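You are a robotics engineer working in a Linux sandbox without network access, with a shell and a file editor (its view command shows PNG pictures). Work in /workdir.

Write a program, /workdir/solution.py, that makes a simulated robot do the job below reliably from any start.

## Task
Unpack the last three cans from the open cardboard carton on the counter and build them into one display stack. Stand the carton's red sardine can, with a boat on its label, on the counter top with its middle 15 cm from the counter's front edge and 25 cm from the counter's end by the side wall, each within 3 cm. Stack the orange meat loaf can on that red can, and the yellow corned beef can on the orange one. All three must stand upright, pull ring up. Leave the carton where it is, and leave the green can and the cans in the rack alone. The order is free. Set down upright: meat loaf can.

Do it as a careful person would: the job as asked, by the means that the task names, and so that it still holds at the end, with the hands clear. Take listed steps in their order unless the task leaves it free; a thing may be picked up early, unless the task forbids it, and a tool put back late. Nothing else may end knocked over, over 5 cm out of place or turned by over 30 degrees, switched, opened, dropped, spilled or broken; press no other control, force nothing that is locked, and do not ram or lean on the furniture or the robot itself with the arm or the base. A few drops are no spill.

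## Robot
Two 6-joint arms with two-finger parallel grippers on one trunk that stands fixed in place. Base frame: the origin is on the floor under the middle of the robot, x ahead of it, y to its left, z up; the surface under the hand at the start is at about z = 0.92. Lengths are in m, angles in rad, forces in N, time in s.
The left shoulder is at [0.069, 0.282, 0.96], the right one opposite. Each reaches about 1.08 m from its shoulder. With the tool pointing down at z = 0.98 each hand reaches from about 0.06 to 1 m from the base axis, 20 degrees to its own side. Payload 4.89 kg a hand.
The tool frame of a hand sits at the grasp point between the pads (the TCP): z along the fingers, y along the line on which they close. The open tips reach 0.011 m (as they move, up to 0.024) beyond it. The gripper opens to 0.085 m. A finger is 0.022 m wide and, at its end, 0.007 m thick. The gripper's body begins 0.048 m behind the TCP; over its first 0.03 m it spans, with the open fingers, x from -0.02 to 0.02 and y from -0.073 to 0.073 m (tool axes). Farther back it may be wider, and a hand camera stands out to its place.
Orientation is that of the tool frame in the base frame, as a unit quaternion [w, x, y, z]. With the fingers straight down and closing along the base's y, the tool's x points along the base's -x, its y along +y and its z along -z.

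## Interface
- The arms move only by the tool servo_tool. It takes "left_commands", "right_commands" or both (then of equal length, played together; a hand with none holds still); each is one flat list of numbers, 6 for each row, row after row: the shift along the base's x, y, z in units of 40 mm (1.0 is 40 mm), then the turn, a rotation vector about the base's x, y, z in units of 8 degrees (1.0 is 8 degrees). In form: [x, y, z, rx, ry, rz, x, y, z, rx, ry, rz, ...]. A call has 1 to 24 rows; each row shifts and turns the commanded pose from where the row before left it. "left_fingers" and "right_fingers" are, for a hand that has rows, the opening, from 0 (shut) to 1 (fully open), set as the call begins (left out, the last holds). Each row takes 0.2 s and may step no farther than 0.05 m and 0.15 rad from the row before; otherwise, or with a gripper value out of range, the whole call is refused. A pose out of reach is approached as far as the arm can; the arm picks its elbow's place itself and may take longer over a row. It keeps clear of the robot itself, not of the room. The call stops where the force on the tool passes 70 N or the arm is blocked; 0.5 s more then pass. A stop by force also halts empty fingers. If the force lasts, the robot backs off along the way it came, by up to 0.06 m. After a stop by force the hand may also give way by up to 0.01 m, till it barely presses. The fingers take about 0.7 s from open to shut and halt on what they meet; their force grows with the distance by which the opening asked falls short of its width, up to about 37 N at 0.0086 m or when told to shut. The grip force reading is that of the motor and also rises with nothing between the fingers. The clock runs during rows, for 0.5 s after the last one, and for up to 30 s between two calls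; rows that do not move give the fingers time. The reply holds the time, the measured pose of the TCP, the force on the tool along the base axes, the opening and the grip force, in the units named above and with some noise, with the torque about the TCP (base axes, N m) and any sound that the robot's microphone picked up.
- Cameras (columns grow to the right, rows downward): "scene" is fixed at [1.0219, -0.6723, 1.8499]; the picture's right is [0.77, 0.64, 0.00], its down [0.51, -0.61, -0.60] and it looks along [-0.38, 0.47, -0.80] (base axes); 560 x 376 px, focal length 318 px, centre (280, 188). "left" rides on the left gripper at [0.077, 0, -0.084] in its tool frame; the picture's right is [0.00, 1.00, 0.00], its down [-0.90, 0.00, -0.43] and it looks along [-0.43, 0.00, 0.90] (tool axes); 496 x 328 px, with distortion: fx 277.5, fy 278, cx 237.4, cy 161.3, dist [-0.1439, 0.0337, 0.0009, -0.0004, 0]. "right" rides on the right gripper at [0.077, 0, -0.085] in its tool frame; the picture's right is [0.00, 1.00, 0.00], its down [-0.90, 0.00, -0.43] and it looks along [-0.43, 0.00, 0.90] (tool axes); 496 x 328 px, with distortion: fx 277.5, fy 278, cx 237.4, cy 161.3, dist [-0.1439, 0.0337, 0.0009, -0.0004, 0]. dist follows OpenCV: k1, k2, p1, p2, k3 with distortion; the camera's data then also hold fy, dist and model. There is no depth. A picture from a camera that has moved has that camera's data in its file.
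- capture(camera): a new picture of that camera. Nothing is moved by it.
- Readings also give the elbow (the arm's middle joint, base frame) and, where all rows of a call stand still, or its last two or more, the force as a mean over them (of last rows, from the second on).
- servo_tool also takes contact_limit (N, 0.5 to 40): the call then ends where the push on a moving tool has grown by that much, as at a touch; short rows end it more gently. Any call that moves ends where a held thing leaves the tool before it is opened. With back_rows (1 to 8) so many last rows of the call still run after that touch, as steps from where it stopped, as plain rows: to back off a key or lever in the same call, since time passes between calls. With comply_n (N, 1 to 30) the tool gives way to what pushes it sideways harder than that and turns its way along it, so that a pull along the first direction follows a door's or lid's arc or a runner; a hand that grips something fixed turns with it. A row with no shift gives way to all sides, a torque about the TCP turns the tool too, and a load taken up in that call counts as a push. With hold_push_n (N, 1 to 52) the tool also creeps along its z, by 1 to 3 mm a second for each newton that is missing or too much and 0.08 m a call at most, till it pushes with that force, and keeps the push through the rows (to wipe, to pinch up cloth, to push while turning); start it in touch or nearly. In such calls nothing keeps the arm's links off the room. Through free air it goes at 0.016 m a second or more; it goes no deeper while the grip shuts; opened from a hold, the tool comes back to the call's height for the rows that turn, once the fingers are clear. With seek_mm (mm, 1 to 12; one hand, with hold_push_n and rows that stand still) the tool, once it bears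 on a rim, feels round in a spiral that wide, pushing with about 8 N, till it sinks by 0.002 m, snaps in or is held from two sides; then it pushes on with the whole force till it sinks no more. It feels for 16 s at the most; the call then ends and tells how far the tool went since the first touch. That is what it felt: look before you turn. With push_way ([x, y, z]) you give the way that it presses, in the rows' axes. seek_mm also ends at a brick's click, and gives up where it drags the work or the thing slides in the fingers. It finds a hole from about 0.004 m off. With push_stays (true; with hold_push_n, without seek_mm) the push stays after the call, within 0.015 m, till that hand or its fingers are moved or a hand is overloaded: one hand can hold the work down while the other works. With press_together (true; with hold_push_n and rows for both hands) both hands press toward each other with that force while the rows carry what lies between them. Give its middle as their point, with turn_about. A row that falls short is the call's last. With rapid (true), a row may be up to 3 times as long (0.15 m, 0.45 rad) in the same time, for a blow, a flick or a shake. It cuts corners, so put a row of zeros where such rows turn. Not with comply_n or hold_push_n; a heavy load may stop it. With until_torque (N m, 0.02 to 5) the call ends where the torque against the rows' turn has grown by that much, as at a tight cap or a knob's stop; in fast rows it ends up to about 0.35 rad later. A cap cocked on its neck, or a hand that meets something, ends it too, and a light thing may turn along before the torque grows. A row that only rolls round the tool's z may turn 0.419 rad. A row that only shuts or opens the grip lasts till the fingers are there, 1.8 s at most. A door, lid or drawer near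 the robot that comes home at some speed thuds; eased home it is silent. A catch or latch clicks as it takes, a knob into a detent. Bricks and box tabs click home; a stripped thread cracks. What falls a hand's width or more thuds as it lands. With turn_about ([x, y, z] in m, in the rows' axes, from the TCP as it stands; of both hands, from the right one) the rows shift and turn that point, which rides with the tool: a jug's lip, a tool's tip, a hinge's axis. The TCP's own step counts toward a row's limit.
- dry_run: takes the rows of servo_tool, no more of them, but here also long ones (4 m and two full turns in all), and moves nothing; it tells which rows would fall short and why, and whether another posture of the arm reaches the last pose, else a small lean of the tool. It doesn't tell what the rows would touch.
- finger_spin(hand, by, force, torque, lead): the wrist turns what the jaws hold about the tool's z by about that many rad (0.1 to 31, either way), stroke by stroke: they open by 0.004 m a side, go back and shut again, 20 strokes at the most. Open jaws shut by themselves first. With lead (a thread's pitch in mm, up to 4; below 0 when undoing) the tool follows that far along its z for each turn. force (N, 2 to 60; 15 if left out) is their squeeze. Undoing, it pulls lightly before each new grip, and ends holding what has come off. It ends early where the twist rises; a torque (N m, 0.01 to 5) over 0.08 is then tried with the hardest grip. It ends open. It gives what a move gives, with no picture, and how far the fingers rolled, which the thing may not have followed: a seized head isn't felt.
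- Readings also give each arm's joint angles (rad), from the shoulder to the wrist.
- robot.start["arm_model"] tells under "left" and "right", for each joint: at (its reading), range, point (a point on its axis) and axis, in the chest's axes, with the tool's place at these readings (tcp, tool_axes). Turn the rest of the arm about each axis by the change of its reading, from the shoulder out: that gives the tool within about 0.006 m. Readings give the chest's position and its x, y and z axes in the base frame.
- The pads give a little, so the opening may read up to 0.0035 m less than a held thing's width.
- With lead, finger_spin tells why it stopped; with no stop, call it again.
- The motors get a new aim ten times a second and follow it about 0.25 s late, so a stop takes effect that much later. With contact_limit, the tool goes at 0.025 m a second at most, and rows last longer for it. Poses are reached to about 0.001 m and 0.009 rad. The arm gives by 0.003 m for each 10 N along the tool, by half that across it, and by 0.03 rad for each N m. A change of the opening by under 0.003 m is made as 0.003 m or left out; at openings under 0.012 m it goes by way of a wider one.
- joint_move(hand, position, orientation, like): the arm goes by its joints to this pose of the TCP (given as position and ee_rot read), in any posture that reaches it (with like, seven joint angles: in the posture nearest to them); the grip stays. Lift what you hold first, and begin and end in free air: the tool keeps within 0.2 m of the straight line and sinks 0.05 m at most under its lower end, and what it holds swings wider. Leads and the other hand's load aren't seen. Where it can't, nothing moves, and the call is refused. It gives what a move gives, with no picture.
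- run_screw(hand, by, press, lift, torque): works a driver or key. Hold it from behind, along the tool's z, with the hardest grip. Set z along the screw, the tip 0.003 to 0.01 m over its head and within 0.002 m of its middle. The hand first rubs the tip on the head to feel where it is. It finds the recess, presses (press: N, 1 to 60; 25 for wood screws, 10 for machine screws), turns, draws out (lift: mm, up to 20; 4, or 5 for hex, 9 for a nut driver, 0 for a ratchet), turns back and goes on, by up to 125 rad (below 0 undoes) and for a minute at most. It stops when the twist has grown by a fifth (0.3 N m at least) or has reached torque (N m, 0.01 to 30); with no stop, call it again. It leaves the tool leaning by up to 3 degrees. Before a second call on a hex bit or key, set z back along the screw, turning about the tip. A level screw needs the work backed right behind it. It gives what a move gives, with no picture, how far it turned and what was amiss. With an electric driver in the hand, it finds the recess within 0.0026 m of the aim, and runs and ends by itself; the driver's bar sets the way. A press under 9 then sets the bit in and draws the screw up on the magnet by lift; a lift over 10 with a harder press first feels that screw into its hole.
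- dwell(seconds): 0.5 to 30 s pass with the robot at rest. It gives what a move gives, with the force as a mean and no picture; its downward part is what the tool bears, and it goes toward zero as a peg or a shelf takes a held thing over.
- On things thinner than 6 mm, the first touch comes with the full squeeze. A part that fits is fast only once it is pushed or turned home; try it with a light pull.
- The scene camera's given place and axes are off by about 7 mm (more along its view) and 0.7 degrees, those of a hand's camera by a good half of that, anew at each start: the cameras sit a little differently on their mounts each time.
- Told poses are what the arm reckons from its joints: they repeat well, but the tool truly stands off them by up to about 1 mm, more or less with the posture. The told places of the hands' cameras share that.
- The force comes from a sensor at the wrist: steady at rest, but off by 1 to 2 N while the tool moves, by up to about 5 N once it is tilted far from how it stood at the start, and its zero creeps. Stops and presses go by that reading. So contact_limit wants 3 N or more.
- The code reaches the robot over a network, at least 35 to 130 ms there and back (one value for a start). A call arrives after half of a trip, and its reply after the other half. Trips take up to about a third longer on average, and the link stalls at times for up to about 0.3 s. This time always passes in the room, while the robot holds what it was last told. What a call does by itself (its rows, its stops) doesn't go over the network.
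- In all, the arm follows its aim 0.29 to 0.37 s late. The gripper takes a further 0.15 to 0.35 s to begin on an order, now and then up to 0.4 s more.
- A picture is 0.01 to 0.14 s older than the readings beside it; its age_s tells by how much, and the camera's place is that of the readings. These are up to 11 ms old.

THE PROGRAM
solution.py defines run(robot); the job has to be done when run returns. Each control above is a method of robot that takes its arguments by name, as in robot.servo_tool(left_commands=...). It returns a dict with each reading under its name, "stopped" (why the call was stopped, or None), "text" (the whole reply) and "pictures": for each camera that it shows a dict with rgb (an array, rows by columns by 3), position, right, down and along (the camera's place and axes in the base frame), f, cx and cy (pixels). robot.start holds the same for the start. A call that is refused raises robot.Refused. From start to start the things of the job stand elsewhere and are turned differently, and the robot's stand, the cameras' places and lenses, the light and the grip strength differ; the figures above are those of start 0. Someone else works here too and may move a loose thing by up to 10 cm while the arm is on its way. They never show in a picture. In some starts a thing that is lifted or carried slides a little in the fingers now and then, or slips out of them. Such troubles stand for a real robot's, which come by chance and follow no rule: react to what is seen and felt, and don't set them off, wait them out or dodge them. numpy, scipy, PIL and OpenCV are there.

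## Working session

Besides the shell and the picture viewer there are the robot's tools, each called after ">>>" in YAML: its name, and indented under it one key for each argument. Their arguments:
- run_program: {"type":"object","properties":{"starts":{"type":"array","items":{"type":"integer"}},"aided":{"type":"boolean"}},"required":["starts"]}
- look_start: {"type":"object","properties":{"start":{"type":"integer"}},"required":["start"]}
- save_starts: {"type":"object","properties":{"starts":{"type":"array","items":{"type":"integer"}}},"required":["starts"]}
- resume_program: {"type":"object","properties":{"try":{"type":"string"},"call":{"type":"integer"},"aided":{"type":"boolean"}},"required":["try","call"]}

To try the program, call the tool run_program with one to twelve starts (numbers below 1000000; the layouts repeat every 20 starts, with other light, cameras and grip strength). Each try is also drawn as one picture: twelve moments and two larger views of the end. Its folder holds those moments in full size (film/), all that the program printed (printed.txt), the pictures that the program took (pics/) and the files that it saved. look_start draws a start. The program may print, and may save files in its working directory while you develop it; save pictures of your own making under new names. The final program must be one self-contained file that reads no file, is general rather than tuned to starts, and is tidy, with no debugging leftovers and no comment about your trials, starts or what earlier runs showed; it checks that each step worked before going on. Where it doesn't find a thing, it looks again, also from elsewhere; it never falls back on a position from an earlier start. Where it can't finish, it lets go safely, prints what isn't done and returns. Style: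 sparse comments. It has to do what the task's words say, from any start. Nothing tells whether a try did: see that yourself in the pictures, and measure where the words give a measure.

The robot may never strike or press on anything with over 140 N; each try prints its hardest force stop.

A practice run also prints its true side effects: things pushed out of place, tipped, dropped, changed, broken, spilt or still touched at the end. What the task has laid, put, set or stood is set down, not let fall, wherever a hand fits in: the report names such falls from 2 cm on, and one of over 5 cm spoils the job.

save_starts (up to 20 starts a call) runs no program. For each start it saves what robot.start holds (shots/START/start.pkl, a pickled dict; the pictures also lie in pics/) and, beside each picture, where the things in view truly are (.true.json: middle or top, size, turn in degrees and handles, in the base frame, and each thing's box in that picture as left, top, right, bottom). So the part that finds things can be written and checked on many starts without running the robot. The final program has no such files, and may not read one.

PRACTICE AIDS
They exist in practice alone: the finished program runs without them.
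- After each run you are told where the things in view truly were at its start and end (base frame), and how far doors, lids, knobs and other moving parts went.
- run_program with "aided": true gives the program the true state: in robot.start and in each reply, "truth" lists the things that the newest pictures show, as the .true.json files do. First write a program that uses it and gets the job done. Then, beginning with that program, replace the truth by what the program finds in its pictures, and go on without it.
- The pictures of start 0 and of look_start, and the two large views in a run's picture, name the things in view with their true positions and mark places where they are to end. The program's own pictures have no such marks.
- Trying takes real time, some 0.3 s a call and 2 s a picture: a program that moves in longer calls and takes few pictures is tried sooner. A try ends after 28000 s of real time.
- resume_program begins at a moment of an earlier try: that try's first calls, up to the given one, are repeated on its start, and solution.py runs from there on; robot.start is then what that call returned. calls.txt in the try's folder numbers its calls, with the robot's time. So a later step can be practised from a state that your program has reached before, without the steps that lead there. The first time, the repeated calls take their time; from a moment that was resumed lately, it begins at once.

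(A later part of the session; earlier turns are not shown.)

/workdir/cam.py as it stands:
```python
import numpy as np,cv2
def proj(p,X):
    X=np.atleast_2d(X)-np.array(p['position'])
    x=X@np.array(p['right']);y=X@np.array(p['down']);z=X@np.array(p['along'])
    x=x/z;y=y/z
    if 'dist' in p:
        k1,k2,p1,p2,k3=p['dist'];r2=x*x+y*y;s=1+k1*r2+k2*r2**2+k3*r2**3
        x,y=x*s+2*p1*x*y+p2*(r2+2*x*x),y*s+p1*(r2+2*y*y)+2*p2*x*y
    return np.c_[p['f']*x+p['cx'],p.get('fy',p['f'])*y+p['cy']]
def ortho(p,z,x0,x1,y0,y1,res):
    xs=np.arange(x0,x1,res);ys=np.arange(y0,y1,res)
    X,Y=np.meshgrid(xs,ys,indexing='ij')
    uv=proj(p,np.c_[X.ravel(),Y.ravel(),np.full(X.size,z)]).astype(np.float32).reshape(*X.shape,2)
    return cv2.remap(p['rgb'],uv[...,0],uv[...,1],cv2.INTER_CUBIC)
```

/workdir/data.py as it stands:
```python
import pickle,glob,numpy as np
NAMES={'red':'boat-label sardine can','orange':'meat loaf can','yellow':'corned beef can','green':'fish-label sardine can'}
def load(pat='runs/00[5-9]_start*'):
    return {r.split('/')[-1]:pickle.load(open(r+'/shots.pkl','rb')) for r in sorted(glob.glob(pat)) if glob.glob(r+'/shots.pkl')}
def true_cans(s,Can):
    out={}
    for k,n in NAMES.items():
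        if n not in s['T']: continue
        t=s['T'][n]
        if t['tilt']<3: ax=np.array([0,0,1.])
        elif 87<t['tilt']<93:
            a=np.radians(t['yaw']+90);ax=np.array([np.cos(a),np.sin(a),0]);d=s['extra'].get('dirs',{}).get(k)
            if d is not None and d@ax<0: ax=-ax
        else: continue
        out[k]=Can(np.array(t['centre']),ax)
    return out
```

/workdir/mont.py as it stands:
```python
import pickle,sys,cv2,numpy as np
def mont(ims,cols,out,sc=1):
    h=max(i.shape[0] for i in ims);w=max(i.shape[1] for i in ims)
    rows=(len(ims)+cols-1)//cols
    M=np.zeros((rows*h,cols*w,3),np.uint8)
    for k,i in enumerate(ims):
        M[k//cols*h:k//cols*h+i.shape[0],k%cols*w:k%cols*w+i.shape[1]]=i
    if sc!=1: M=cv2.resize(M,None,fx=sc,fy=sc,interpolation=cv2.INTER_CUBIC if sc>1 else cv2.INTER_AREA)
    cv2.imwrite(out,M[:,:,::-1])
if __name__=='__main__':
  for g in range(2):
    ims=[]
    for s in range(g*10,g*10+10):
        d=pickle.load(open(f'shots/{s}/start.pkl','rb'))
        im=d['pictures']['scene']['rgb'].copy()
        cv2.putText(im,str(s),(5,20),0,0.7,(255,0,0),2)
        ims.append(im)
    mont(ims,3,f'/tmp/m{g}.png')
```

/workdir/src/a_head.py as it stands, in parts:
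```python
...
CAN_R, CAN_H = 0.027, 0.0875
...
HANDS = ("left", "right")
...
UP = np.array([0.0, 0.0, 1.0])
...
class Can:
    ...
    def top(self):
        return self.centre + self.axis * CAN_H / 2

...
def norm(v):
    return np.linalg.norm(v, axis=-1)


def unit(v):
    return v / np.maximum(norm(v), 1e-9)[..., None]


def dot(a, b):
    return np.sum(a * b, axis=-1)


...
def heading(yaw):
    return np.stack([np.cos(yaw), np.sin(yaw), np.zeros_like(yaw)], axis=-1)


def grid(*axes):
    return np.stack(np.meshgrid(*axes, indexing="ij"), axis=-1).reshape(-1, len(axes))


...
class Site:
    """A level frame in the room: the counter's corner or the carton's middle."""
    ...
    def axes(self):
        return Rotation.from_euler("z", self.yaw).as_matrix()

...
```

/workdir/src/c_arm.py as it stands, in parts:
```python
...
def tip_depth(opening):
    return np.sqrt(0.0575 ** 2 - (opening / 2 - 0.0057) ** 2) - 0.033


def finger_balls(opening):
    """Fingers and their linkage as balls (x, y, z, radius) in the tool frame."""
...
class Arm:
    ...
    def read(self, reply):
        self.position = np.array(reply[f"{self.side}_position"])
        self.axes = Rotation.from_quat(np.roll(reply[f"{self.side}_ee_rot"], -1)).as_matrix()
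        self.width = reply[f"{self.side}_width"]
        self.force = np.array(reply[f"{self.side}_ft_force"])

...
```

```bash
cd /workdir && python3 -c "
import data,numpy as np
from mont import mont
import cv2
D=data.load()
for r,S in D.items(): print(r,[s['tag']+s['cam'][0] for s in S])
S=D['007_start2']
ims=[]
for s in S[:20]:
    im=s['pic']['rgb'].copy();cv2.putText(im,s['tag'],(5,20),0,.7,(255,0,0),2);ims.append(im)
mont([i for i in ims if i.shape[1]==496][:16],4,'/tmp/a.png')
print({k:(v if k!='rgb' else 0) for k,v in S[2]['pic'].items()})
print(S[2]['read'])
print(S[2]['T'])
"
```

```text
005_start0 ['startl', 'startr', 'overl', 'goalr', 'lostl', 'losts', 'lostl', 'losts', 'lostl', 'losts', 'lostl', 'losts', 'lostl', 'losts', 'lostl', 'losts', 'lostl', 'losts', 'lostl', 'losts', 'ends']
005_start2 ['startl', 'startr', 'overl', 'goalr', 'lostl', 'losts', 'lostl', 'losts', 'lostl', 'losts', 'lostl', 'losts', 'lostl', 'losts', 'lostl', 'losts', 'lostl', 'losts', 'lostl', 'losts', 'ends']
005_start3 ['startl', 'startr', 'overl', 'goalr', 'lostl', 'losts', 'lostl', 'losts', 'lostl', 'losts', 'lostl', 'losts', 'lostl', 'losts', 'lostl', 'losts', 'lostl', 'losts', 'lostl', 'losts', 'ends']
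005_start5 ['startl', 'startr', 'overl', 'goalr', 'lostl', 'losts', 'lostl', 'losts', 'lostl', 'losts', 'lostl', 'losts', 'lostl', 'losts', 'lostl', 'losts', 'lostl', 'losts', 'lostl', 'losts', 'ends']
005_start6 ['startl', 'startr', 'overl', 'goalr', 'lostl', 'losts', 'lostl', 'losts', 'lostl', 'losts', 'lostl', 'losts', 'lostl', 'losts', 'lostl', 'losts', 'lostl', 'losts', 'lostl', 'losts', 'ends']
005_start7 ['startl', 'startr', 'overl', 'goalr', 'lostl', 'losts', 'lostl', 'losts', 'lostl', 'losts', 'lostl', 'losts', 'lostl', 'losts', 'lostl', 'losts', 'lostl', 'losts', 'lostl', 'losts', 'ends']
006_start0 ['startl', 'startr', 'overl', 'goalr', 'prel', 'nearl', 'heldl', 'lookl', 'downl', 'afterl', 'prel', 'nearl', 'heldl', 'lookl', 'downl', 'afterl', 'prel', 'nearl', 'heldl', 'lookl', 'downl', 'afterl', 'ends']
007_start10 ['startl', 'startr', 'overl', 'goalr', 'prel', 'nearl', 'heldl', 'lostl', 'losts']
007_start2 ['startl', 'startr', 'overl', 'goalr', 'prel', 'nearl', 'heldl', 'lookl', 'downl', 'afterl', 'prel', 'nearl', 'heldl', 'lookl', 'downl', 'afterl', 'prel', 'nearl', 'lostl', 'losts', 'prel', 'nearl', 'heldl', 'lookl', 'downl', 'afterl', 'ends']
007_start3 ['startl', 'startr', 'overl', 'goalr', 'prel', 'nearl', 'heldl', 'lookl', 'downl', 'afterl', 'prel', 'nearl', 'heldl', 'lookl', 'downl', 'afterl', 'prel', 'nearl', 'heldl', 'lookl', 'downl', 'afterl', 'ends']
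007_start5 ['startl', 'startr', 'overl', 'goalr', 'prel', 'nearl', 'heldl', 'lostl', 'losts', 'prel', 'nearl', 'heldl', 'lookl', 'downl', 'afterl', 'prel', 'nearl', 'heldl', 'lookl', 'downl', 'afterl', 'prer', 'nearr', 'heldr', 'lookr', 'downr', 'afterr', 'ends']
007_start6 ['startl', 'startr', 'overl', 'goalr', 'prel', 'nearl', 'heldl', 'lookl', 'downl', 'afterl', 'prel', 'nearl', 'heldl', 'lookl', 'downl', 'afterl', 'prel', 'nearl', 'heldl', 'lookl', 'downl', 'afterl', 'ends']
007_start7 ['startl', 'startr', 'overl', 'goalr', 'prel', 'nearl', 'heldl', 'lookl', 'downl', 'afterl', 'prel', 'nearl', 'heldl', 'lookl', 'downl', 'afterl', 'prel', 'nearl', 'heldl', 'lookl', 'downl', 'afterl', 'ends']
007_start8 ['startl', 'startr', 'overl', 'goalr', 'prel', 'nearl', 'heldl', 'lookl', 'downl', 'afterl', 'prel', 'nearl', 'lostl', 'losts', 'prel', 'nearl', 'heldl', 'lookl', 'downl', 'afterl', 'prel', 'nearl', 'heldl', 'lookl', 'downl', 'afterl', 'ends']
007_start9 ['startl', 'startr', 'overl', 'goalr', 'prel', 'nearl', 'heldl', 'lostl', 'losts', 'lyingl', 'lyingl', 'lyingl', 'ends']
008_start27 ['startl', 'startr', 'overl', 'goalr', 'prel', 'nearl', 'heldl', 'heldtiltl', 'endl', 'highr', 'midr', 'prel', 'nearl', 'heldl', 'heldtiltl', 'highl', 'midl', 'endl', 'endl', 'prel', 'nearl', 'heldl', 'heldtiltl', 'highl', 'midl', 'endl', 'endl', 'ends']
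008_start30 ['startl', 'startr', 'overl', 'goalr', 'prel', 'nearl', 'heldl', 'heldtiltl', 'endl', 'highr', 'midr', 'prel', 'nearl', 'heldl', 'heldtiltl', 'highl', 'midl', 'endl', 'endl', 'prel', 'nearl', 'heldl', 'heldtiltl', 'highl', 'midl', 'endl', 'endl', 'ends']
008_start33 ['startl', 'startr', 'overl', 'goalr', 'prel', 'nearl', 'heldl']
008_start42 ['startl', 'startr', 'overl', 'goalr', 'prel', 'nearl', 'heldl', 'heldtiltl', 'endl', 'highr', 'midr', 'prel', 'nearl', 'heldl', 'heldtiltl', 'highl', 'midl', 'endl', 'endl', 'prel', 'nearl', 'heldl', 'heldtiltl', 'highl', 'midl', 'endl', 'endl', 'ends']
008_start56 ['startl', 'startr', 'overl', 'goalr', 'prel', 'nearl', 'heldl']
008_start61 ['startl', 'startr', 'overl', 'goalr', 'prel', 'nearl', 'heldl', 'heldtiltl', 'midl', 'endl', 'highr', 'midr', 'prel', 'nearl', 'heldl', 'heldtiltl', 'highl', 'midl', 'endl', 'endl', 'prel', 'nearl', 'heldl', 'heldtiltl', 'highl', 'midl', 'endl', 'endl', 'ends']
{'position': array([0.5829, 0.1599, 1.3049]), 'right': array([4.0e-04, 1.0e+00, 1.1e-03]), 'down': array([ 9.033e-01, -8.000e-04,  4.290e-01]), 'along': array([ 4.290e-01,  9.000e-04, -9.033e-01]), 'f': 277.5, 'cx': 237.4, 'cy': 161.3, 'fy': 278.0, 'dist': array([-0.1439,  0.0337,  0.0009, -0.0004,  0.    ]), 'model': 'radial', 'age_s': 0.026, 'rgb': 0}
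{'left_position': [0.6597, 0.1602, 1.2197], 'left_ee_rot': [-0.001, 0.0, 1.0, 0.0], 'left_ft_force': [-0.6, 0.4, 0.3], 'left_torque': [-0.07, -0.09, 0.0], 'left_width': 0.0853, 'left_grip_force': 0.0, 'left_joint angles': [0.202, 0.394, 0.0, 0.892, 1.286, 1.571, 0.202], 'left_elbow': [0.219, 0.3799, 1.3521], 'right_position': [0.4499, -0.1496, 1.2189], 'right_ee_rot': [0.002, -0.002, 1.0, -0.001], 'right_ft_force': [0.3, -0.1, -0.8], 'right_torque': [0.0, 0.04, 0.0], 'right_width': 0.0853, 'right_grip_force': 0.1, 'right_joint angles': [0.323, -0.07, 0.0, 1.443, 1.377, 1.574, 0.319], 'right_elbow': [0.0299, -0.423, 1.384]}
{'boat-label sardine can': {'name': 'boat-label sardine can', 'centre': [0.7, 0.084, 0.968], 'size': [0.054, 0.054, 0.088], 'yaw': -90.0, 'tilt': 0, 'foot_top_z': [0.924, 1.011]}, 'counter top': {'name': 'counter top', 'top': [0.72, 0.15, 0.92], 'size': [1.2, 0.54], 'yaw': -90.0}, 'meat loaf can': {'name': 'meat loaf can', 'centre': [0.64, 0.159, 0.968], 'size': [0.054, 0.054, 0.088], 'yaw': -90.0, 'tilt': 0, 'foot_top_z': [0.924, 1.011]}, 'corned beef can': {'name': 'corned beef can', 'centre': [0.7, 0.234, 0.968], 'size': [0.054, 0.054, 0.088], 'yaw': -90.0, 'tilt': 0, 'foot_top_z': [0.924, 1.011]}, 'sardine carton front flap': {'name': 'sardine carton front flap', 'centre': [0.558, 0.159, 0.983], 'handles': [[0.544, 0.159, 0.947]], 'moves': 'turns', 'axis': [0.0, -1.0, 0.0], 'pivot': [0.576, 0.159, 1.026], 'now': 248.0, 'shut_open': [0.0, 252.0]}, 'sardine carton right flap': {'name': 'sardine carton right flap', 'centre': [0.67, -0.012, 1.017], 'handles': [[0.67, -0.05, 1.013]], 'moves': 'turns', 'axis': [1.0, 0.0, 0.0], 'pivot': [0.67, 0.035, 1.022], 'now': 186.0, 'shut_open': [0.0, 194.0]}, 'sardine carton left flap': {'name': 'sardine carton left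 flap', 'centre': [0.67, 0.33, 1.017], 'handles': [[0.67, 0.368, 1.013]], 'moves': 'turns', 'axis': [-1.0, 0.0, 0.0], 'pivot': [0.67, 0.283, 1.022], 'now': 186.0, 'shut_open': [0.0, 194.0]}, 'sardine carton': {'name': 'sardine carton', 'centre': [0.67, 0.159, 0.97], 'size': [0.25, 0.19, 0.1], 'yaw': -90.0, 'tilt': 0, 'foot_top_z': [0.92, 1.02]}, 'cloth drawer': {'name': 'cloth drawer', 'centre': [0.598, -0.141, 0.848], 'handles': [[0.423, -0.14, 0.866]], 'moves': 'slides', 'axis': [-1.0, 0.0, 0.0], 'now': 0.0, 'shut_open': [0.0, 0.28]}, 'sardine carton back flap': {'name': 'sardine carton back flap', 'centre': [0.81, 0.159, 1.016], 'handles': [[0.847, 0.159, 1.008]], 'moves': 'turns', 'axis': [0.0, 1.0, 0.0], 'pivot': [0.764, 0.159, 1.026], 'now': 192.1, 'shut_open': [0.0, 196.0]}, 'fish-label sardine can': {'name': 'fish-label sardine can', 'centre': [0.82, -0.171, 0.964], 'size': [0.054, 0.054, 0.088], 'yaw': -90.0, 'tilt': 0, 'foot_top_z': [0.92, 1.007]}}
```

View /tmp/a.png

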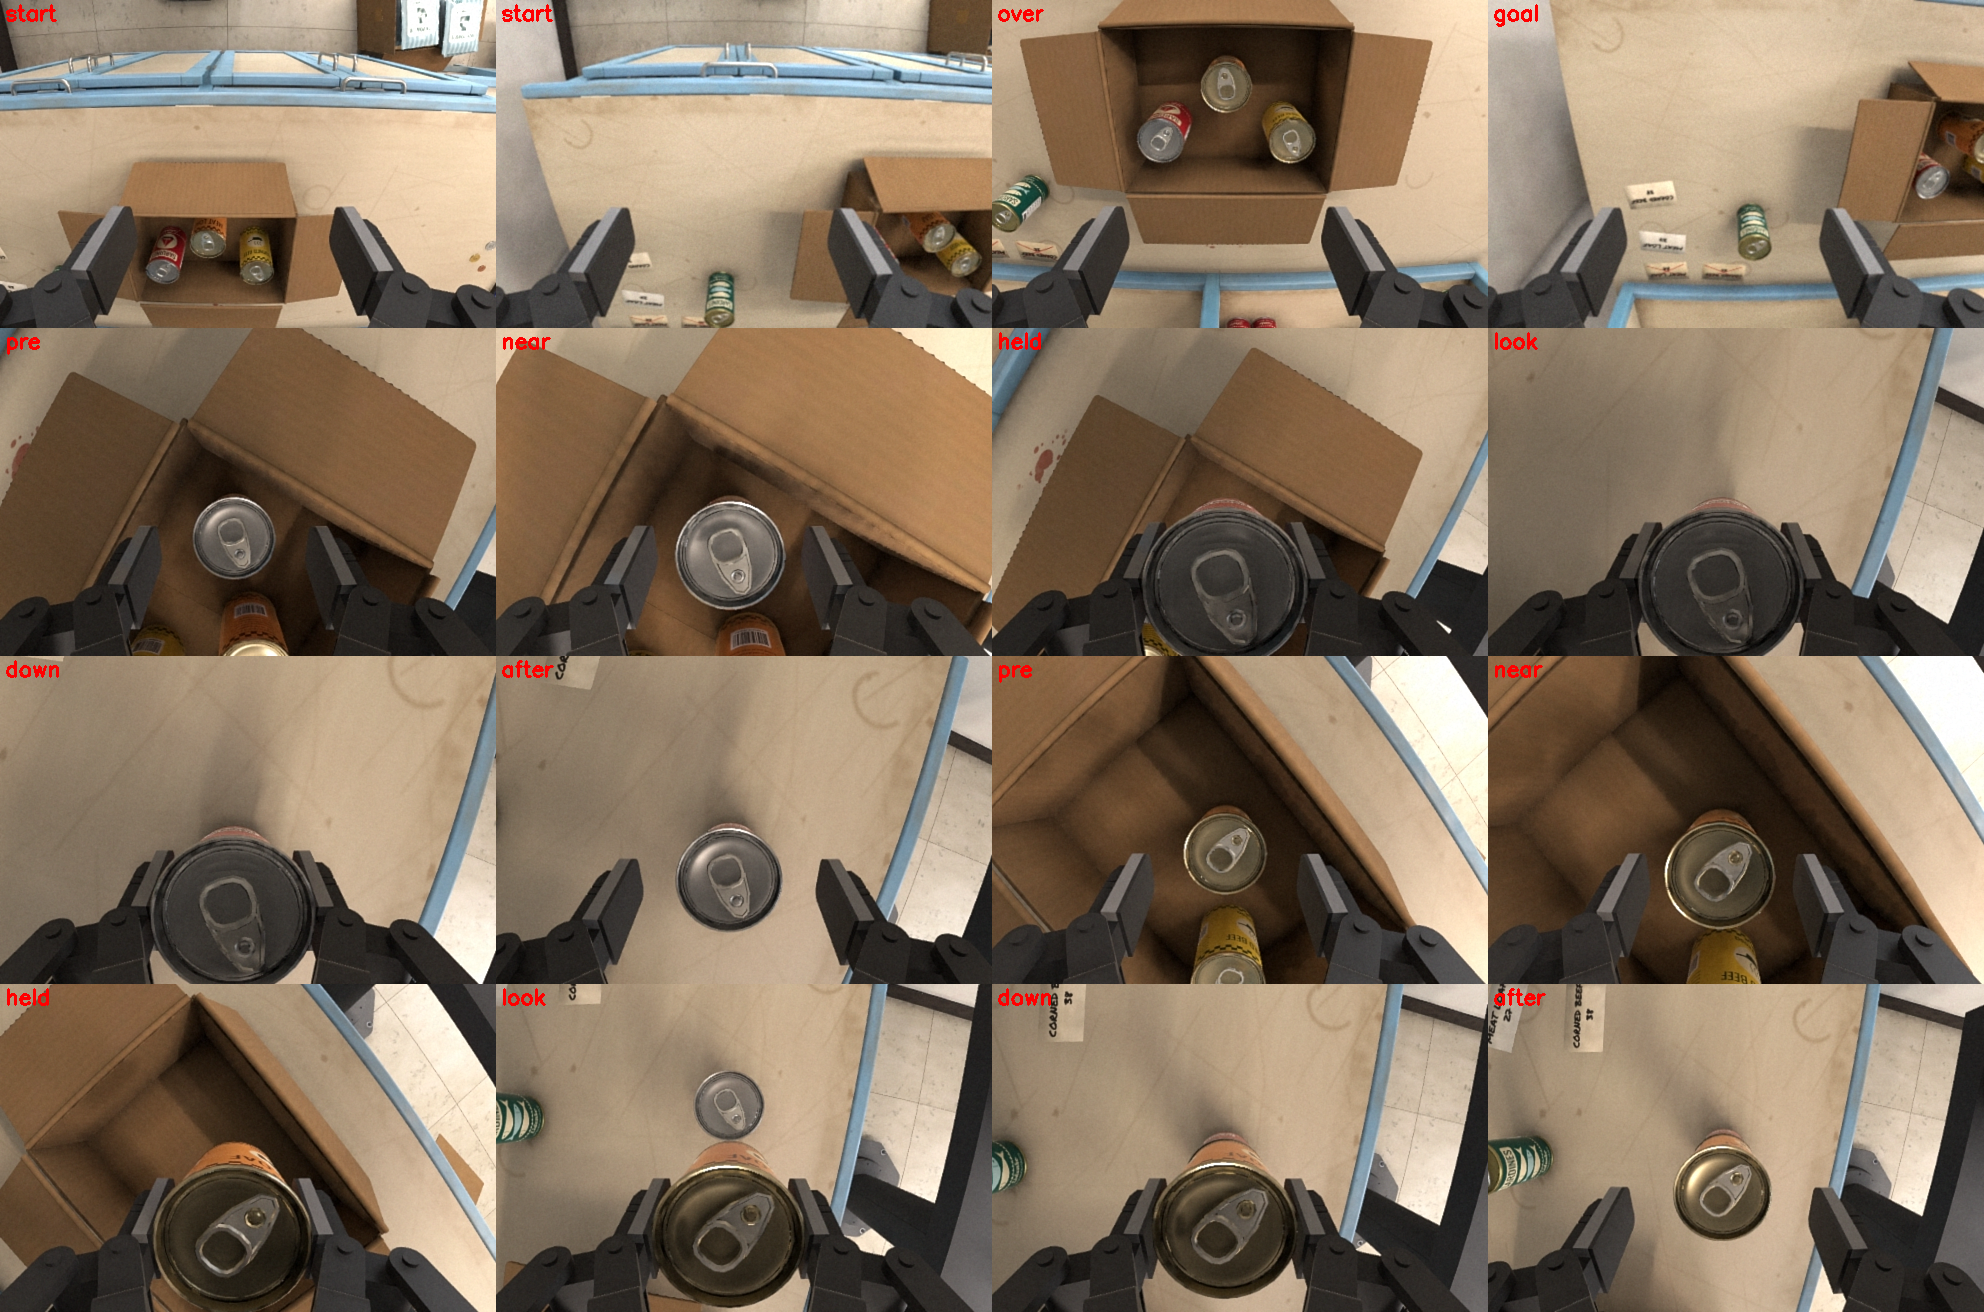

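```bash
cd /workdir && cat > t_fing.py <<'E'
import data,numpy as np,cv2
from mont import mont
from cam import proj
exec(open('src/a_head.py').read());exec(open('src/c_arm.py').read())
D=data.load()
ims=[]
for r in ['007_start2','007_start5','008_start27']:
    s=D[r][3];h=s['cam'];rd=s['read']
    A=Rotation.from_quat(np.roll(rd[h+'_ee_rot'],-1)).as_matrix();P=np.array(rd[h+'_position']);w=rd[h+'_width']
    k=5;im=cv2.resize(s['pic']['rgb'],None,fx=k,fy=k,interpolation=cv2.INTER_CUBIC)
    im=(255*(im/255.)**.6).astype(np.uint8)
    t=tip_depth(w)
    for sy in (-1,1):
        for a,b in [((.011,0,0),(.011,.007,0)),((.011,0,0),(-.011,0,0)),((.011,0,0),(.011,0,-.0375)),((-.011,0,0),(-.011,0,-.0375)),((.011,.007,0),(.011,.007,-.0375))]:
            q=np.array([a,b])+[0,w/2,t];q[:,1]*=sy
            uv=(proj(s['pic'],P+q@A.T)+.5)*k-.5
            cv2.line(im,tuple(uv[0].astype(int)),tuple(uv[1].astype(int)),(255,0,0),1)
    ims+= [im[190*k:328*k,40*k:160*k],im[190*k:328*k,315*k:435*k]]
mont(ims,3,'/tmp/a.png')
E
python3 t_fing.py
```

```text
(no output)
```

View /tmp/a.png

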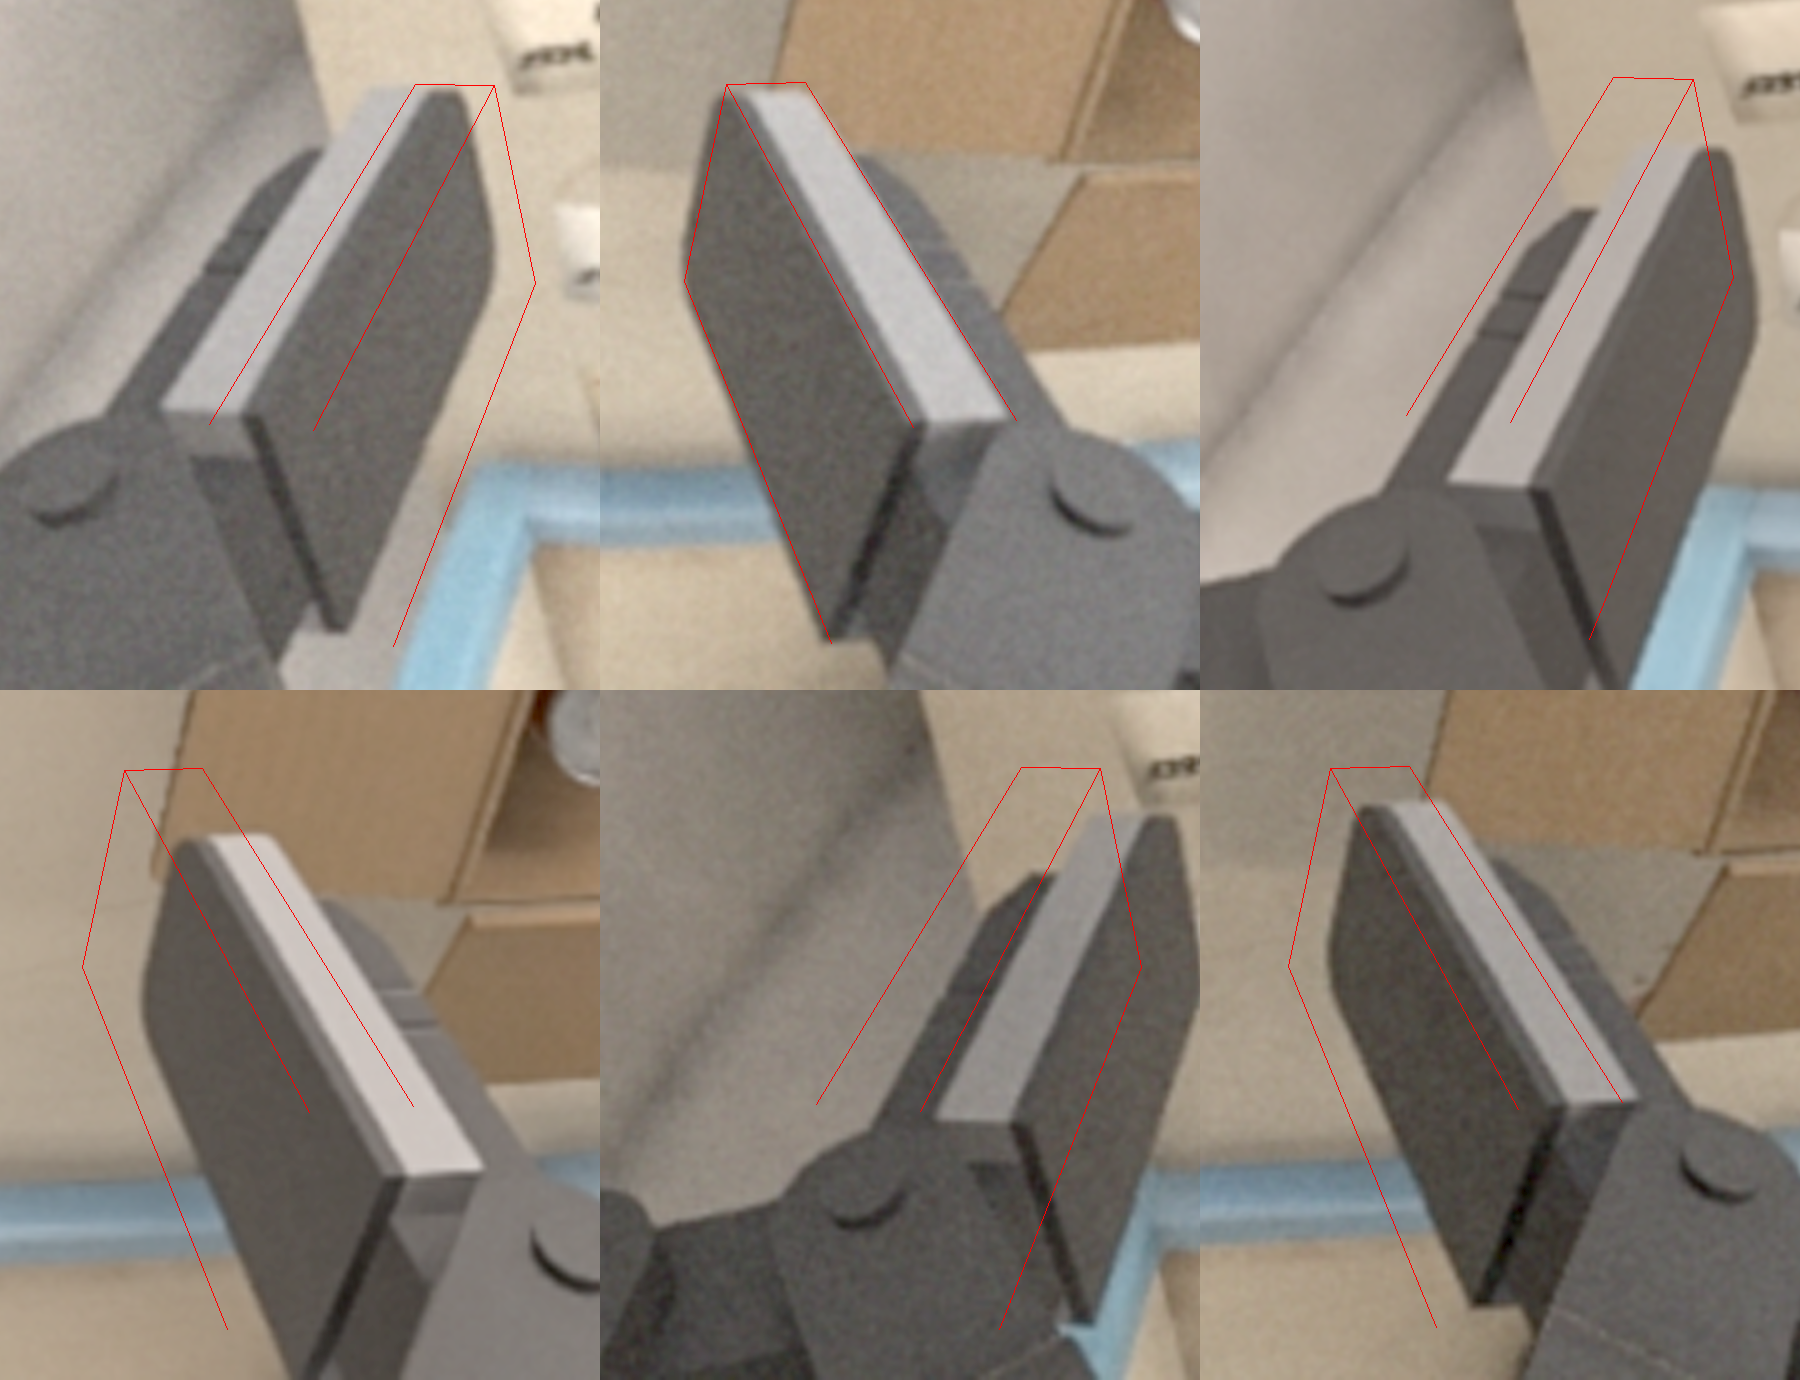

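```bash
cd /workdir && cat > src/b_vision.py <<'E'


# Vision. Things are found by laying their outlines over the pictures and keeping the pose that fits best.

def ramp(value, low, high):
    return np.clip((value - low) / (high - low), 0, 1)


class View:
    """A picture with maps of its edges and colours."""

    def __init__(self, picture, shift=0.0):
        self.origin = picture["position"] + shift
        self.axes = np.array([picture["right"], picture["down"], picture["along"]])
        self.focal = np.array([picture["f"], picture.get("fy", picture["f"])])
        self.middle = np.array([picture["cx"], picture["cy"]])
        self.dist = np.array(picture.get("dist", np.zeros(5)))
        rgb = picture["rgb"].astype(np.float32)
        self.open = np.ones(rgb.shape[:2], np.float32)

        log = np.log(cv2.GaussianBlur(rgb, (0, 0), 0.8) + 10)
        self.light = log.mean(axis=-1)
        channels = np.dstack([self.light, log[..., 0] - log[..., 1], log[..., 1] - log[..., 2]])
        slope = (cv2.Scharr(channels, -1, 1, 0) + 1j * cv2.Scharr(channels, -1, 0, 1)) / 32
        doubled = (slope ** 2).sum(axis=-1)
        strength = np.sqrt(np.abs(doubled)) + 1e-6
        doubled /= strength * (strength + 0.05)
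        self.edges = np.dstack([doubled.real, doubled.imag])
        self.wide_edges = 1.5 * cv2.GaussianBlur(self.edges, (0, 0), 2)

        log = np.log(cv2.GaussianBlur(rgb, (0, 0), 1.0) + 4)
        warm, yellow = log[..., 0] - log[..., 1], log[..., 1] - log[..., 2]
        hue, depth = np.degrees(np.arctan2(yellow, warm)), np.hypot(warm, yellow)
        self.colours = {
            "red": ramp(depth, 0.25, 0.5) * ramp(hue, 38, 26) * ramp(hue, -50, -35),
            "orange": ramp(depth, 0.62, 0.9) * ramp(hue, 34, 44) * ramp(hue, 70, 62),
            "yellow": ramp(depth, 0.55, 0.85) * ramp(hue, 64, 72) * ramp(hue, 110, 100),
            "green": ramp(warm, -0.08, -0.25) * ramp(yellow, -0.05, 0.05),
            "trim": ramp(warm - yellow * -1, 0.02, -0.15) * ramp(yellow, 0.08, 0.0),
            "card": ramp(depth, 0.27, 0.4) * ramp(hue, 38, 46) * ramp(hue, 72, 64)}

    def project(self, points):
        seen = ((points - self.origin) @ self.axes.T).astype(np.float32)
        x, y = (seen[..., k] / np.maximum(seen[..., 2], 0.01) for k in (0, 1))
        k1, k2, p1, p2, k3 = map(float, self.dist)
        r2 = np.minimum(x * x + y * y, 9)
        scale = 1 + r2 * (k1 + r2 * (k2 + r2 * k3)) + 2 * (p1 * y + p2 * x)
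        return np.stack([x * scale + p2 * r2, y * scale + p1 * r2], axis=-1) * self.focal + self.middle

    def to_plane(self, pixels, z):
        lens = np.array([[self.focal[0], 0, self.middle[0]], [0, self.focal[1], self.middle[1]], [0, 0, 1]])
        flat = cv2.undistortPoints(np.reshape(pixels, (-1, 1, 2)).astype(float), lens, self.dist)[:, 0]
        rays = np.c_[flat, np.ones(len(flat))] @ self.axes
        return self.origin + rays * ((z - self.origin[2]) / np.minimum(rays[:, 2:], -1e-3))

    def hide(self, centres, radii):
        """Blank out what these balls cover."""
        depth = (centres - self.origin) @ self.axes[2]
        for pixel, size in zip(self.project(centres)[depth > 0.02], (radii / depth)[depth > 0.02] * self.focal[0]):
            cv2.circle(self.open, tuple(np.clip(pixel, -9999, 9999).astype(int).tolist()), int(size), 0, -1)
        for layer in (self.edges, self.wide_edges, *self.colours.values()):
            layer[self.open == 0] = 0

    @staticmethod
    def sample(layer, pixels):
        table = pixels.reshape(len(pixels), -1, 2).astype(np.float32)
        values = np.concatenate([cv2.remap(layer, table[i:i + 30000], None, cv2.INTER_LINEAR)
                                 for i in range(0, len(table), 30000)])
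        return values.reshape(pixels.shape[:-1] + layer.shape[2:])

    def support(self, curves, wide=False):
        """For each set of curves (sets x curves x points x 3): how well edges in the picture run along them."""
        found = total = 0
        for points in curves:
            pixels = self.project(points)
            step = np.diff(pixels, axis=-2)
            length = norm(step) + 1e-6
            edge = self.sample(self.wide_edges if wide else self.edges, pixels[..., 1:, :] - step / 2)
            dx, dy = step[..., 0], step[..., 1]
            found += ((edge[..., 0] * (dy * dy - dx * dx) - 2 * edge[..., 1] * dx * dy) / length).sum(axis=(1, 2))
            total += length.sum(axis=(1, 2))
        return found / total


def lines(starts, ends, count):
    return starts[..., None, :] + np.linspace(0, 1, count)[:, None] * (ends - starts)[..., None, :]


def climb(score, start, steps, rounds=5):
    """Maximise by trying a shrinking grid around the best point so far."""
    pattern = grid(*[np.arange(-2, 3)] * len(steps))
    best, steps = np.array(start, float), np.array(steps, float)
    for _ in range(rounds):
        tries = best + pattern * steps
        values = score(tries)
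        best, steps = tries[np.argmax(values)], steps * 0.55
    return best, values.max()


def pad_outline(opening):
    corners = np.array([[(0.011, 0.0013, -0.001), (0.011, 0.0013, -0.0365)],
                        [(0.011, 0.0072, -0.001), (0.011, 0.0072, -0.0365)],
                        [(0.011, 0.0015, -0.0375), (0.011, 0.007, -0.0375)],
                        [(0.011, 0.001, 0), (0.011, 0.0065, 0)],
                        [(0.009, 0, 0), (-0.009, 0, 0)],
                        [(-0.011, 0, -0.003), (-0.011, 0, -0.0365)]]) + [0, opening / 2, tip_depth(opening)]
    corners = np.vstack([corners, corners * [1, -1, 1]])
    return lines(corners[:, 0], corners[:, 1], 10)


def mount_error(view, position, axes, opening):
    """How far the hand camera sits from its told place (tool axes), from where it shows the finger pads."""
    outline = pad_outline(opening)

    def score(shifts, wide=False):
        return view.support([position + (outline - shifts[:, None, None]) @ axes.T], wide)

    shifts = grid(*[np.arange(-0.012, 0.0121, 0.0012)] * 3)
    seeds = shifts[np.argsort(-score(shifts, wide=True))[:8]]
    return max((climb(score, seed, [0.0008] * 3) for seed in seeds), key=lambda fit: fit[1])


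def can_frame(view, centres, axes):
    """Per can: the direction from its axis to the camera, the one across, and the half angle of its visible side."""
    offset = view.origin - centres
    along = dot(offset, axes)
    radial = offset - along[:, None] * axes + 1e-7
    near = unit(radial)
    return near, np.cross(axes, near), np.arccos(np.minimum(CAN_R / norm(radial), 1)), along


def can_outline(view, centres, axes):
    near, across, half, along = can_frame(view, centres, axes)
    ends = np.array([-1, 1])
    middles = centres[:, None] + (ends * CAN_H / 2)[:, None] * axes[:, None]
    arcs = np.where(along[:, None] * ends > CAN_H / 2, np.pi, half[:, None])[..., None] * np.linspace(-1, 1, 29)
    rims = middles[:, :, None] + CAN_R * (np.cos(arcs)[..., None] * near[:, None, None]
                                          + np.sin(arcs)[..., None] * across[:, None, None])
    flanks = CAN_R * ((np.cos(half)[:, None] * near)[:, None] + ends[:, None] * (np.sin(half)[:, None] * across)[:, None])
    ends = middles[:, :, None] + flanks[:, None]
    return [rims, lines(ends[:, 0], ends[:, 0] + (ends[:, 1] - ends[:, 0]) * (half > 0)[:, None, None], 8)]
E
cat > lib.py <<'E'
import data,time,pickle,sys
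from mont import mont
import os
for _n in ['a_head','b_vision','c_arm','d_plan']: exec(open(f'/workdir/src/{_n}.py').read())
np.set_printoptions(precision=4,suppress=True,linewidth=170)
def tool(s):
    h=s['cam'];rd=s['read']
    return np.array(rd[h+'_position']),Rotation.from_quat(np.roll(rd[h+'_ee_rot'],-1)).as_matrix(),rd[h+'_width']
def mkview(s,err):
    P,A,w=tool(s);v=View(s['pic'],A@err);b=finger_balls(w);v.hide(P+b[:,:3]@A.T,b[:,3]);return v
def draw(im,v,curves,col=(0,255,0),k=1):
    for c in curves:
        for l in v.project(c).reshape(-1,c.shape[-2],2):
            cv2.polylines(im,[np.clip(((l+.5)*k-.5)*16,-1e6,1e6).astype(np.int32)],False,col,1,cv2.LINE_AA,4)
E
cat > t_cal.py <<'E'
from lib import *
D=data.load();out={}
for r,S in D.items():
    for h in HANDS:
        es=[]
        for s in S[:4]:
            if s['cam']!=h: continue
            e,q=mount_error(View(s['pic']),*tool(s));es.append((e,q))
        out[r,h]=max(es,key=lambda x:x[1])[0]
        print(r,h,*[(1000*e).round(1) for e,q in es],*[round(q,2) for e,q in es])
pickle.dump(out,open('cal.pkl','wb'))
E
time python3 t_cal.py
```

```text
005_start0 left [-6.5 -1.5  1.8] [-6.2 -1.4  1.5] 0.71 0.74
005_start0 right [-1.1 -0.6  5.6] [-1.  -0.4  4.3] 0.71 0.72
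005_start2 left [-2.5  2.7  2.6] [-2.5  2.3  2.1] 0.71 0.72
005_start2 right [-2.6  1.9  3.8] [-2.5  1.9  2.7] 0.72 0.72
005_start3 left [ 3.   1.6 -0.7] [ 3.3  1.7 -1.2] 0.72 0.75
005_start3 right [0.  2.4 5.4] [0.2 2.1 3.9] 0.69 0.71
005_start5 left [-1.1  1.   7.2] [-1.   1.1  7.3] 0.71 0.72
005_start5 right [ 2.  -3.4  5.3] [ 1.8 -3.4  4.9] 0.71 0.72
005_start6 left [-1.4  1.7  3.4] [-1.5  1.6  4.5] 0.69 0.69
005_start6 right [-1.3 -1.1  8.4] [-0.8 -1.   6.6] 0.68 0.73
005_start7 left [-1.8  2.8  6.6] [-1.3  2.9  6.5] 0.67 0.71
005_start7 right [ 1.8 -2.1  6.2] [ 1.8 -2.1  5.9] 0.66 0.69
006_start0 left [-6.5 -1.5  1.8] [-6.2 -1.5  1.5] 0.71 0.73
006_start0 right [-1.1 -0.6  5.6] [-0.9 -0.4  4.3] 0.71 0.72
007_start10 left [ 6.1 -0.9  1.6] [ 6.  -0.9  1.5] 0.73 0.74
007_start10 right [-1.2  1.9 -0.7] [-1.   2.2  0.1] 0.71 0.73
007_start2 left [-2.5  2.7  2.6] [-2.4  2.2  2. ] 0.71 0.72
007_start2 right [-2.6  1.9  3.8] [-2.6  2.1  2.6] 0.72 0.72
007_start3 left [ 3.   1.6 -0.7] [ 3.3  1.6 -1.2] 0.72 0.75
007_start3 right [-0.   2.4  5.4] [0.4 1.7 3.8] 0.69 0.71
007_start5 left [-1.1  1.   7.2] [-1.   1.   7.3] 0.71 0.72
007_start5 right [ 2.  -3.4  5.3] [ 1.8 -3.7  5. ] 0.71 0.73
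007_start6 left [-1.4  1.7  3.4] [-1.4  1.6  3. ] 0.69 0.69
007_start6 right [-1.3 -1.1  8.4] [-0.9 -1.3  6.6] 0.68 0.73
007_start7 left [-1.8  2.8  6.6] [-1.3  2.9  6.4] 0.67 0.71
007_start7 right [ 1.8 -2.1  6.2] [ 2.4 -1.8  5.9] 0.66 0.69
007_start8 left [-0.8 -0.  -1.9] [-0.7 -0.3 -2.4] 0.71 0.72
007_start8 right [-7.3 -8.7  8.7] [-7.3 -8.2  6.6] 0.7 0.73
007_start9 left [-3.1  1.7  6.4] [-2.8  1.6  6.3] 0.7 0.73
007_start9 right [0.7 3.5 2.7] [0.9 3.4 1.2] 0.69 0.73
008_start27 left [1.7 2.2 0. ] [ 2.1  2.2 -0.2] 0.7 0.73
008_start27 right [ 4.4 -5.3 -3.2] [ 4.5 -5.  -3.2] 0.69 0.71
008_start30 left [-4.9  0.3  4.2] [-5.1  0.4  3.6] 0.71 0.71
008_start30 right [-0.2 -0.5  4.4] [-0.2 -0.6  3.6] 0.69 0.73
008_start33 left [-0.7  0.5  4.6] [-0.5  0.6  4.7] 0.67 0.7
008_start33 right [0.6 0.9 8.1] [0.5 0.6 7.7] 0.68 0.68
008_start42 left [3.6 3.4 6.7] [3.9 3.4 5. ] 0.68 0.68
008_start42 right [ 0.5 -0.3  1.9] [ 0.5 -0.4  1.8] 0.72 0.73
008_start56 left [ 2.  -3.4 -1.7] [ 2.  -3.5 -1.7] 0.71 0.7
008_start56 right [-2.   1.8  5.5] [-1.9  1.3  4.6] 0.68 0.73
008_start61 left [-2.6 -2.6  2.3] [-2.7 -2.6  0.9] 0.7 0.72
008_start61 right [ 0.5 -0.5 -6.8] [ 0.3 -0.3 -6.8] 0.71 0.74
real	0m14.736s
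user	0m14.062s
sys	0m1.058s
```

```bash
cd /workdir && cat > t_acc.py <<'E'
from lib import *
D=data.load('runs/00[6-8]_start*');cal=pickle.load(open('cal.pkl','rb'))
from collections import defaultdict
res=defaultdict(list);per=defaultdict(list)
for r,S in D.items():
    for s in S:
        if s['cam']=='scene' or s['tag'] not in('over','pre','near','after'): continue
        P,A,w=tool(s);v=mkview(s,cal[r,s['cam']])
        e2,q2=mount_error(View(s['pic']),P,A,w) if s['tag']=='near' else (None,None)
        if e2 is not None: res['cal66-cal85'].append(np.r_[e2-cal[r,s['cam']],q2])
        cans=data.true_cans(s,Can)
        for k,c in cans.items():
            if k=='green' or not c.standing: continue
            if s['tag']!='over' and norm(c.centre[:2]-P[:2])>.02: continue
            if s['tag']=='after' and c.centre[2]<P[2]-.12: continue
            def sc(p,wide=False): return v.support(can_outline(v,p,np.tile(UP,(len(p),1))),wide)
            p,q=climb(lambda p:sc(p,True),c.centre,[.002]*3,3);p,q=climb(sc,p,[.001,.001,.002],5)
            p2,q2=climb(lambda p:sc(np.c_[p,np.full(len(p),c.centre[2])]),p[:2],[.001]*2,5)
            yaw=np.arctan2(-A[0,1],A[1,1]);Rz=Site(0,yaw).axes
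            res[s['tag']].append(np.r_[(p-c.centre)@Rz,q,(np.r_[p2-c.centre[:2],0]@Rz)[:2],q2])
            if s['tag']=='near': per[r+s['cam']].append(res['near'][-1])
for t,v in res.items():
    v=np.array(v)*1000;print(t,len(v),'mean',v.mean(0).round(1),'\n   sd',v.std(0).round(1),'\n   min',v.min(0).round(1),'\n   max',v.max(0).round(1))
for r,v in per.items(): print(r,(np.mean(v,0)*1000).round(1))
E
time python3 t_acc.py
```

```text
over 45 mean [ -0.4  -0.5   0.4 768.5  -0.3  -0.3 766.6] 
   sd [ 1.6  1.1  2.  28.8  1.4  0.9 28.5] 
   min [ -3.2  -3.1  -4.7 708.8  -3.2  -1.8 708.8] 
   max [  3.1   1.4   4.4 835.7   2.7   1.5 825. ]
pre 40 mean [ -0.2  -0.1  -2.2 820.9  -0.7   0.  809.3] 
   sd [ 1.2  0.7  3.  44.7  0.8  0.7 69. ] 
   min [ -2.8  -1.7 -12.8 688.4  -3.   -1.7 542.6] 
   max [  3.    1.4   1.5 884.3   1.2   1.2 884.3]
cal66-cal85 40 mean [  0.   -0.2   0.1 706.7] 
   sd [ 0.6  0.4  1.  17.9] 
   min [ -1.2  -1.   -2.4 668.8] 
   max [  1.4   0.8   1.6 742.6]
near 40 mean [  0.1   0.1  -3.4 828.1  -0.7   0.1 772.1] 
   sd [ 1.1  0.7  2.7 42.   0.8  0.6 92.7] 
   min [ -2.2  -1.3 -10.8 697.1  -2.5  -1.3 474.6] 
   max [  2.8   1.9   0.2 886.5   0.9   1.4 876.1]
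after 21 mean [  1.6   0.3  -8.9 803.4  -0.4   0.3 580.9] 
   sd [ 0.9  0.7  1.2 39.3  1.   0.6 62. ] 
   min [  0.2  -1.  -10.9 741.8  -2.3  -0.6 437.1] 
   max [  3.4   1.4  -5.6 869.7   2.3   1.6 665.8]
006_start0left [ -0.   -0.8  -2.6 864.7  -0.3  -0.8 847.5]
007_start10left [ -2.2   0.2  -1.8 838.6  -2.5   0.1 809.1]
007_start2left [ -0.    0.3  -1.  853.3  -0.2   0.3 841.1]
007_start3left [ -0.1  -0.2  -2.1 821.   -0.2  -0.1 830.8]
007_start5left [ -0.1   0.9  -4.7 832.3  -1.3   1.  685.7]
007_start5right [  2.3   1.9  -6.6 792.5   0.9   0.7 701.3]
007_start6left [  0.1   0.8  -3.2 861.4  -0.4   0.8 821.1]
007_start7left [ -0.8  -0.1  -3.2 845.8  -1.3   0.1 814.2]
007_start8left [  0.2  -0.2  -5.7 834.2  -1.2   0.  768.2]
007_start9left [  1.2  -0.4  -5.8 812.3   0.8   0.  810.4]
008_start27left [ -0.5   0.1  -5.5 806.9  -1.7   0.5 711. ]
008_start30left [  0.7   0.1  -4.4 792.7  -1.1  -0.1 605.3]
008_start33left [ -1.1  -0.2  -0.4 850.1  -1.1  -0.2 847.8]
008_start42left [  0.8  -0.4  -3.6 770.6  -0.6  -0.3 722.7]
008_start56left [ -1.    0.9  -1.8 869.2  -1.4   0.8 835.1]
008_start61left [  0.9  -0.1  -1.6 807.9   0.3  -0.2 775.9]
real	0m11.354s
user	0m10.907s
sys	0m0.634s
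```

```bash
cd /workdir && cat > t_prof.py <<'E'
from lib import *
D=data.load('runs/00[6-8]_start*');cal=pickle.load(open('cal.pkl','rb'))
from collections import defaultdict
res=defaultdict(list)
rs=np.arange(.020,.0301,.0005);th=np.linspace(-np.pi,np.pi,60);ims=[]
for r,S in D.items():
    for s in S:
        if s['cam']=='scene' or s['tag'] not in('over','pre','near','after','held'): continue
        P,A,w=tool(s);v=mkview(s,cal[r,s['cam']]-np.array([-.001,0,.0033]))
        cans=data.true_cans(s,Can)
        for k,c in cans.items():
            if k=='green' or not c.standing: continue
            if s['tag']!='over' and norm(c.centre[:2]-P[:2])>.02: continue
            if s['tag'] in('after','held') and c.centre[2]<P[2]-.12: continue
            def prof(p): return np.array([v.support([(np.c_[p,np.full(len(p),c.top[2])][:,None]+R*heading(th))[:,None]]) for R in rs])
            p,q=climb(lambda p:(np.maximum(prof(p),0)**3).sum(0),c.centre[:2],[.001]*2,4)
            res[s['tag']].append(prof(p[None])[:,0])
            if s['tag'] in('near','after','held') and r in('007_start2','007_start6'):
                u=v.project(c.top).astype(int);im=cv2.getRectSubPix(s['pic']['rgb'],(180,180),(float(u[0]),float(u[1])));ims.append(im)
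print(rs*1000)
for t,v in res.items(): print(t,(np.mean(v,0)*100).round().astype(int))
mont(ims[:18],6,'/tmp/a.png',1.7)
E
time python3 t_prof.py
```

```text
[20.  20.5 21.  21.5 22.  22.5 23.  23.5 24.  24.5 25.  25.5 26.  26.5 27.  27.5 28.  28.5 29.  29.5 30. ]
over [23 29 35 40 44 45 44 42 40 39 42 50 61 71 77 78 76 70 61 48 34]
pre [32 39 43 46 45 46 48 48 45 50 66 69 56 65 80 80 70 48 24 12  8]
near [31 39 42 40 38 42 45 46 49 50 61 77 70 65 80 80 61 32 16 10  9]
held [18 25 33 39 38 44 48 43 38 36 33 33 39 40 39 34 27 21 17 12  9]
after [35 44 48 45 40 42 46 45 46 47 61 80 83 74 68 59 40 17  7  5  5]
real	0m5.863s
user	0m5.886s
sys	0m0.141s
```

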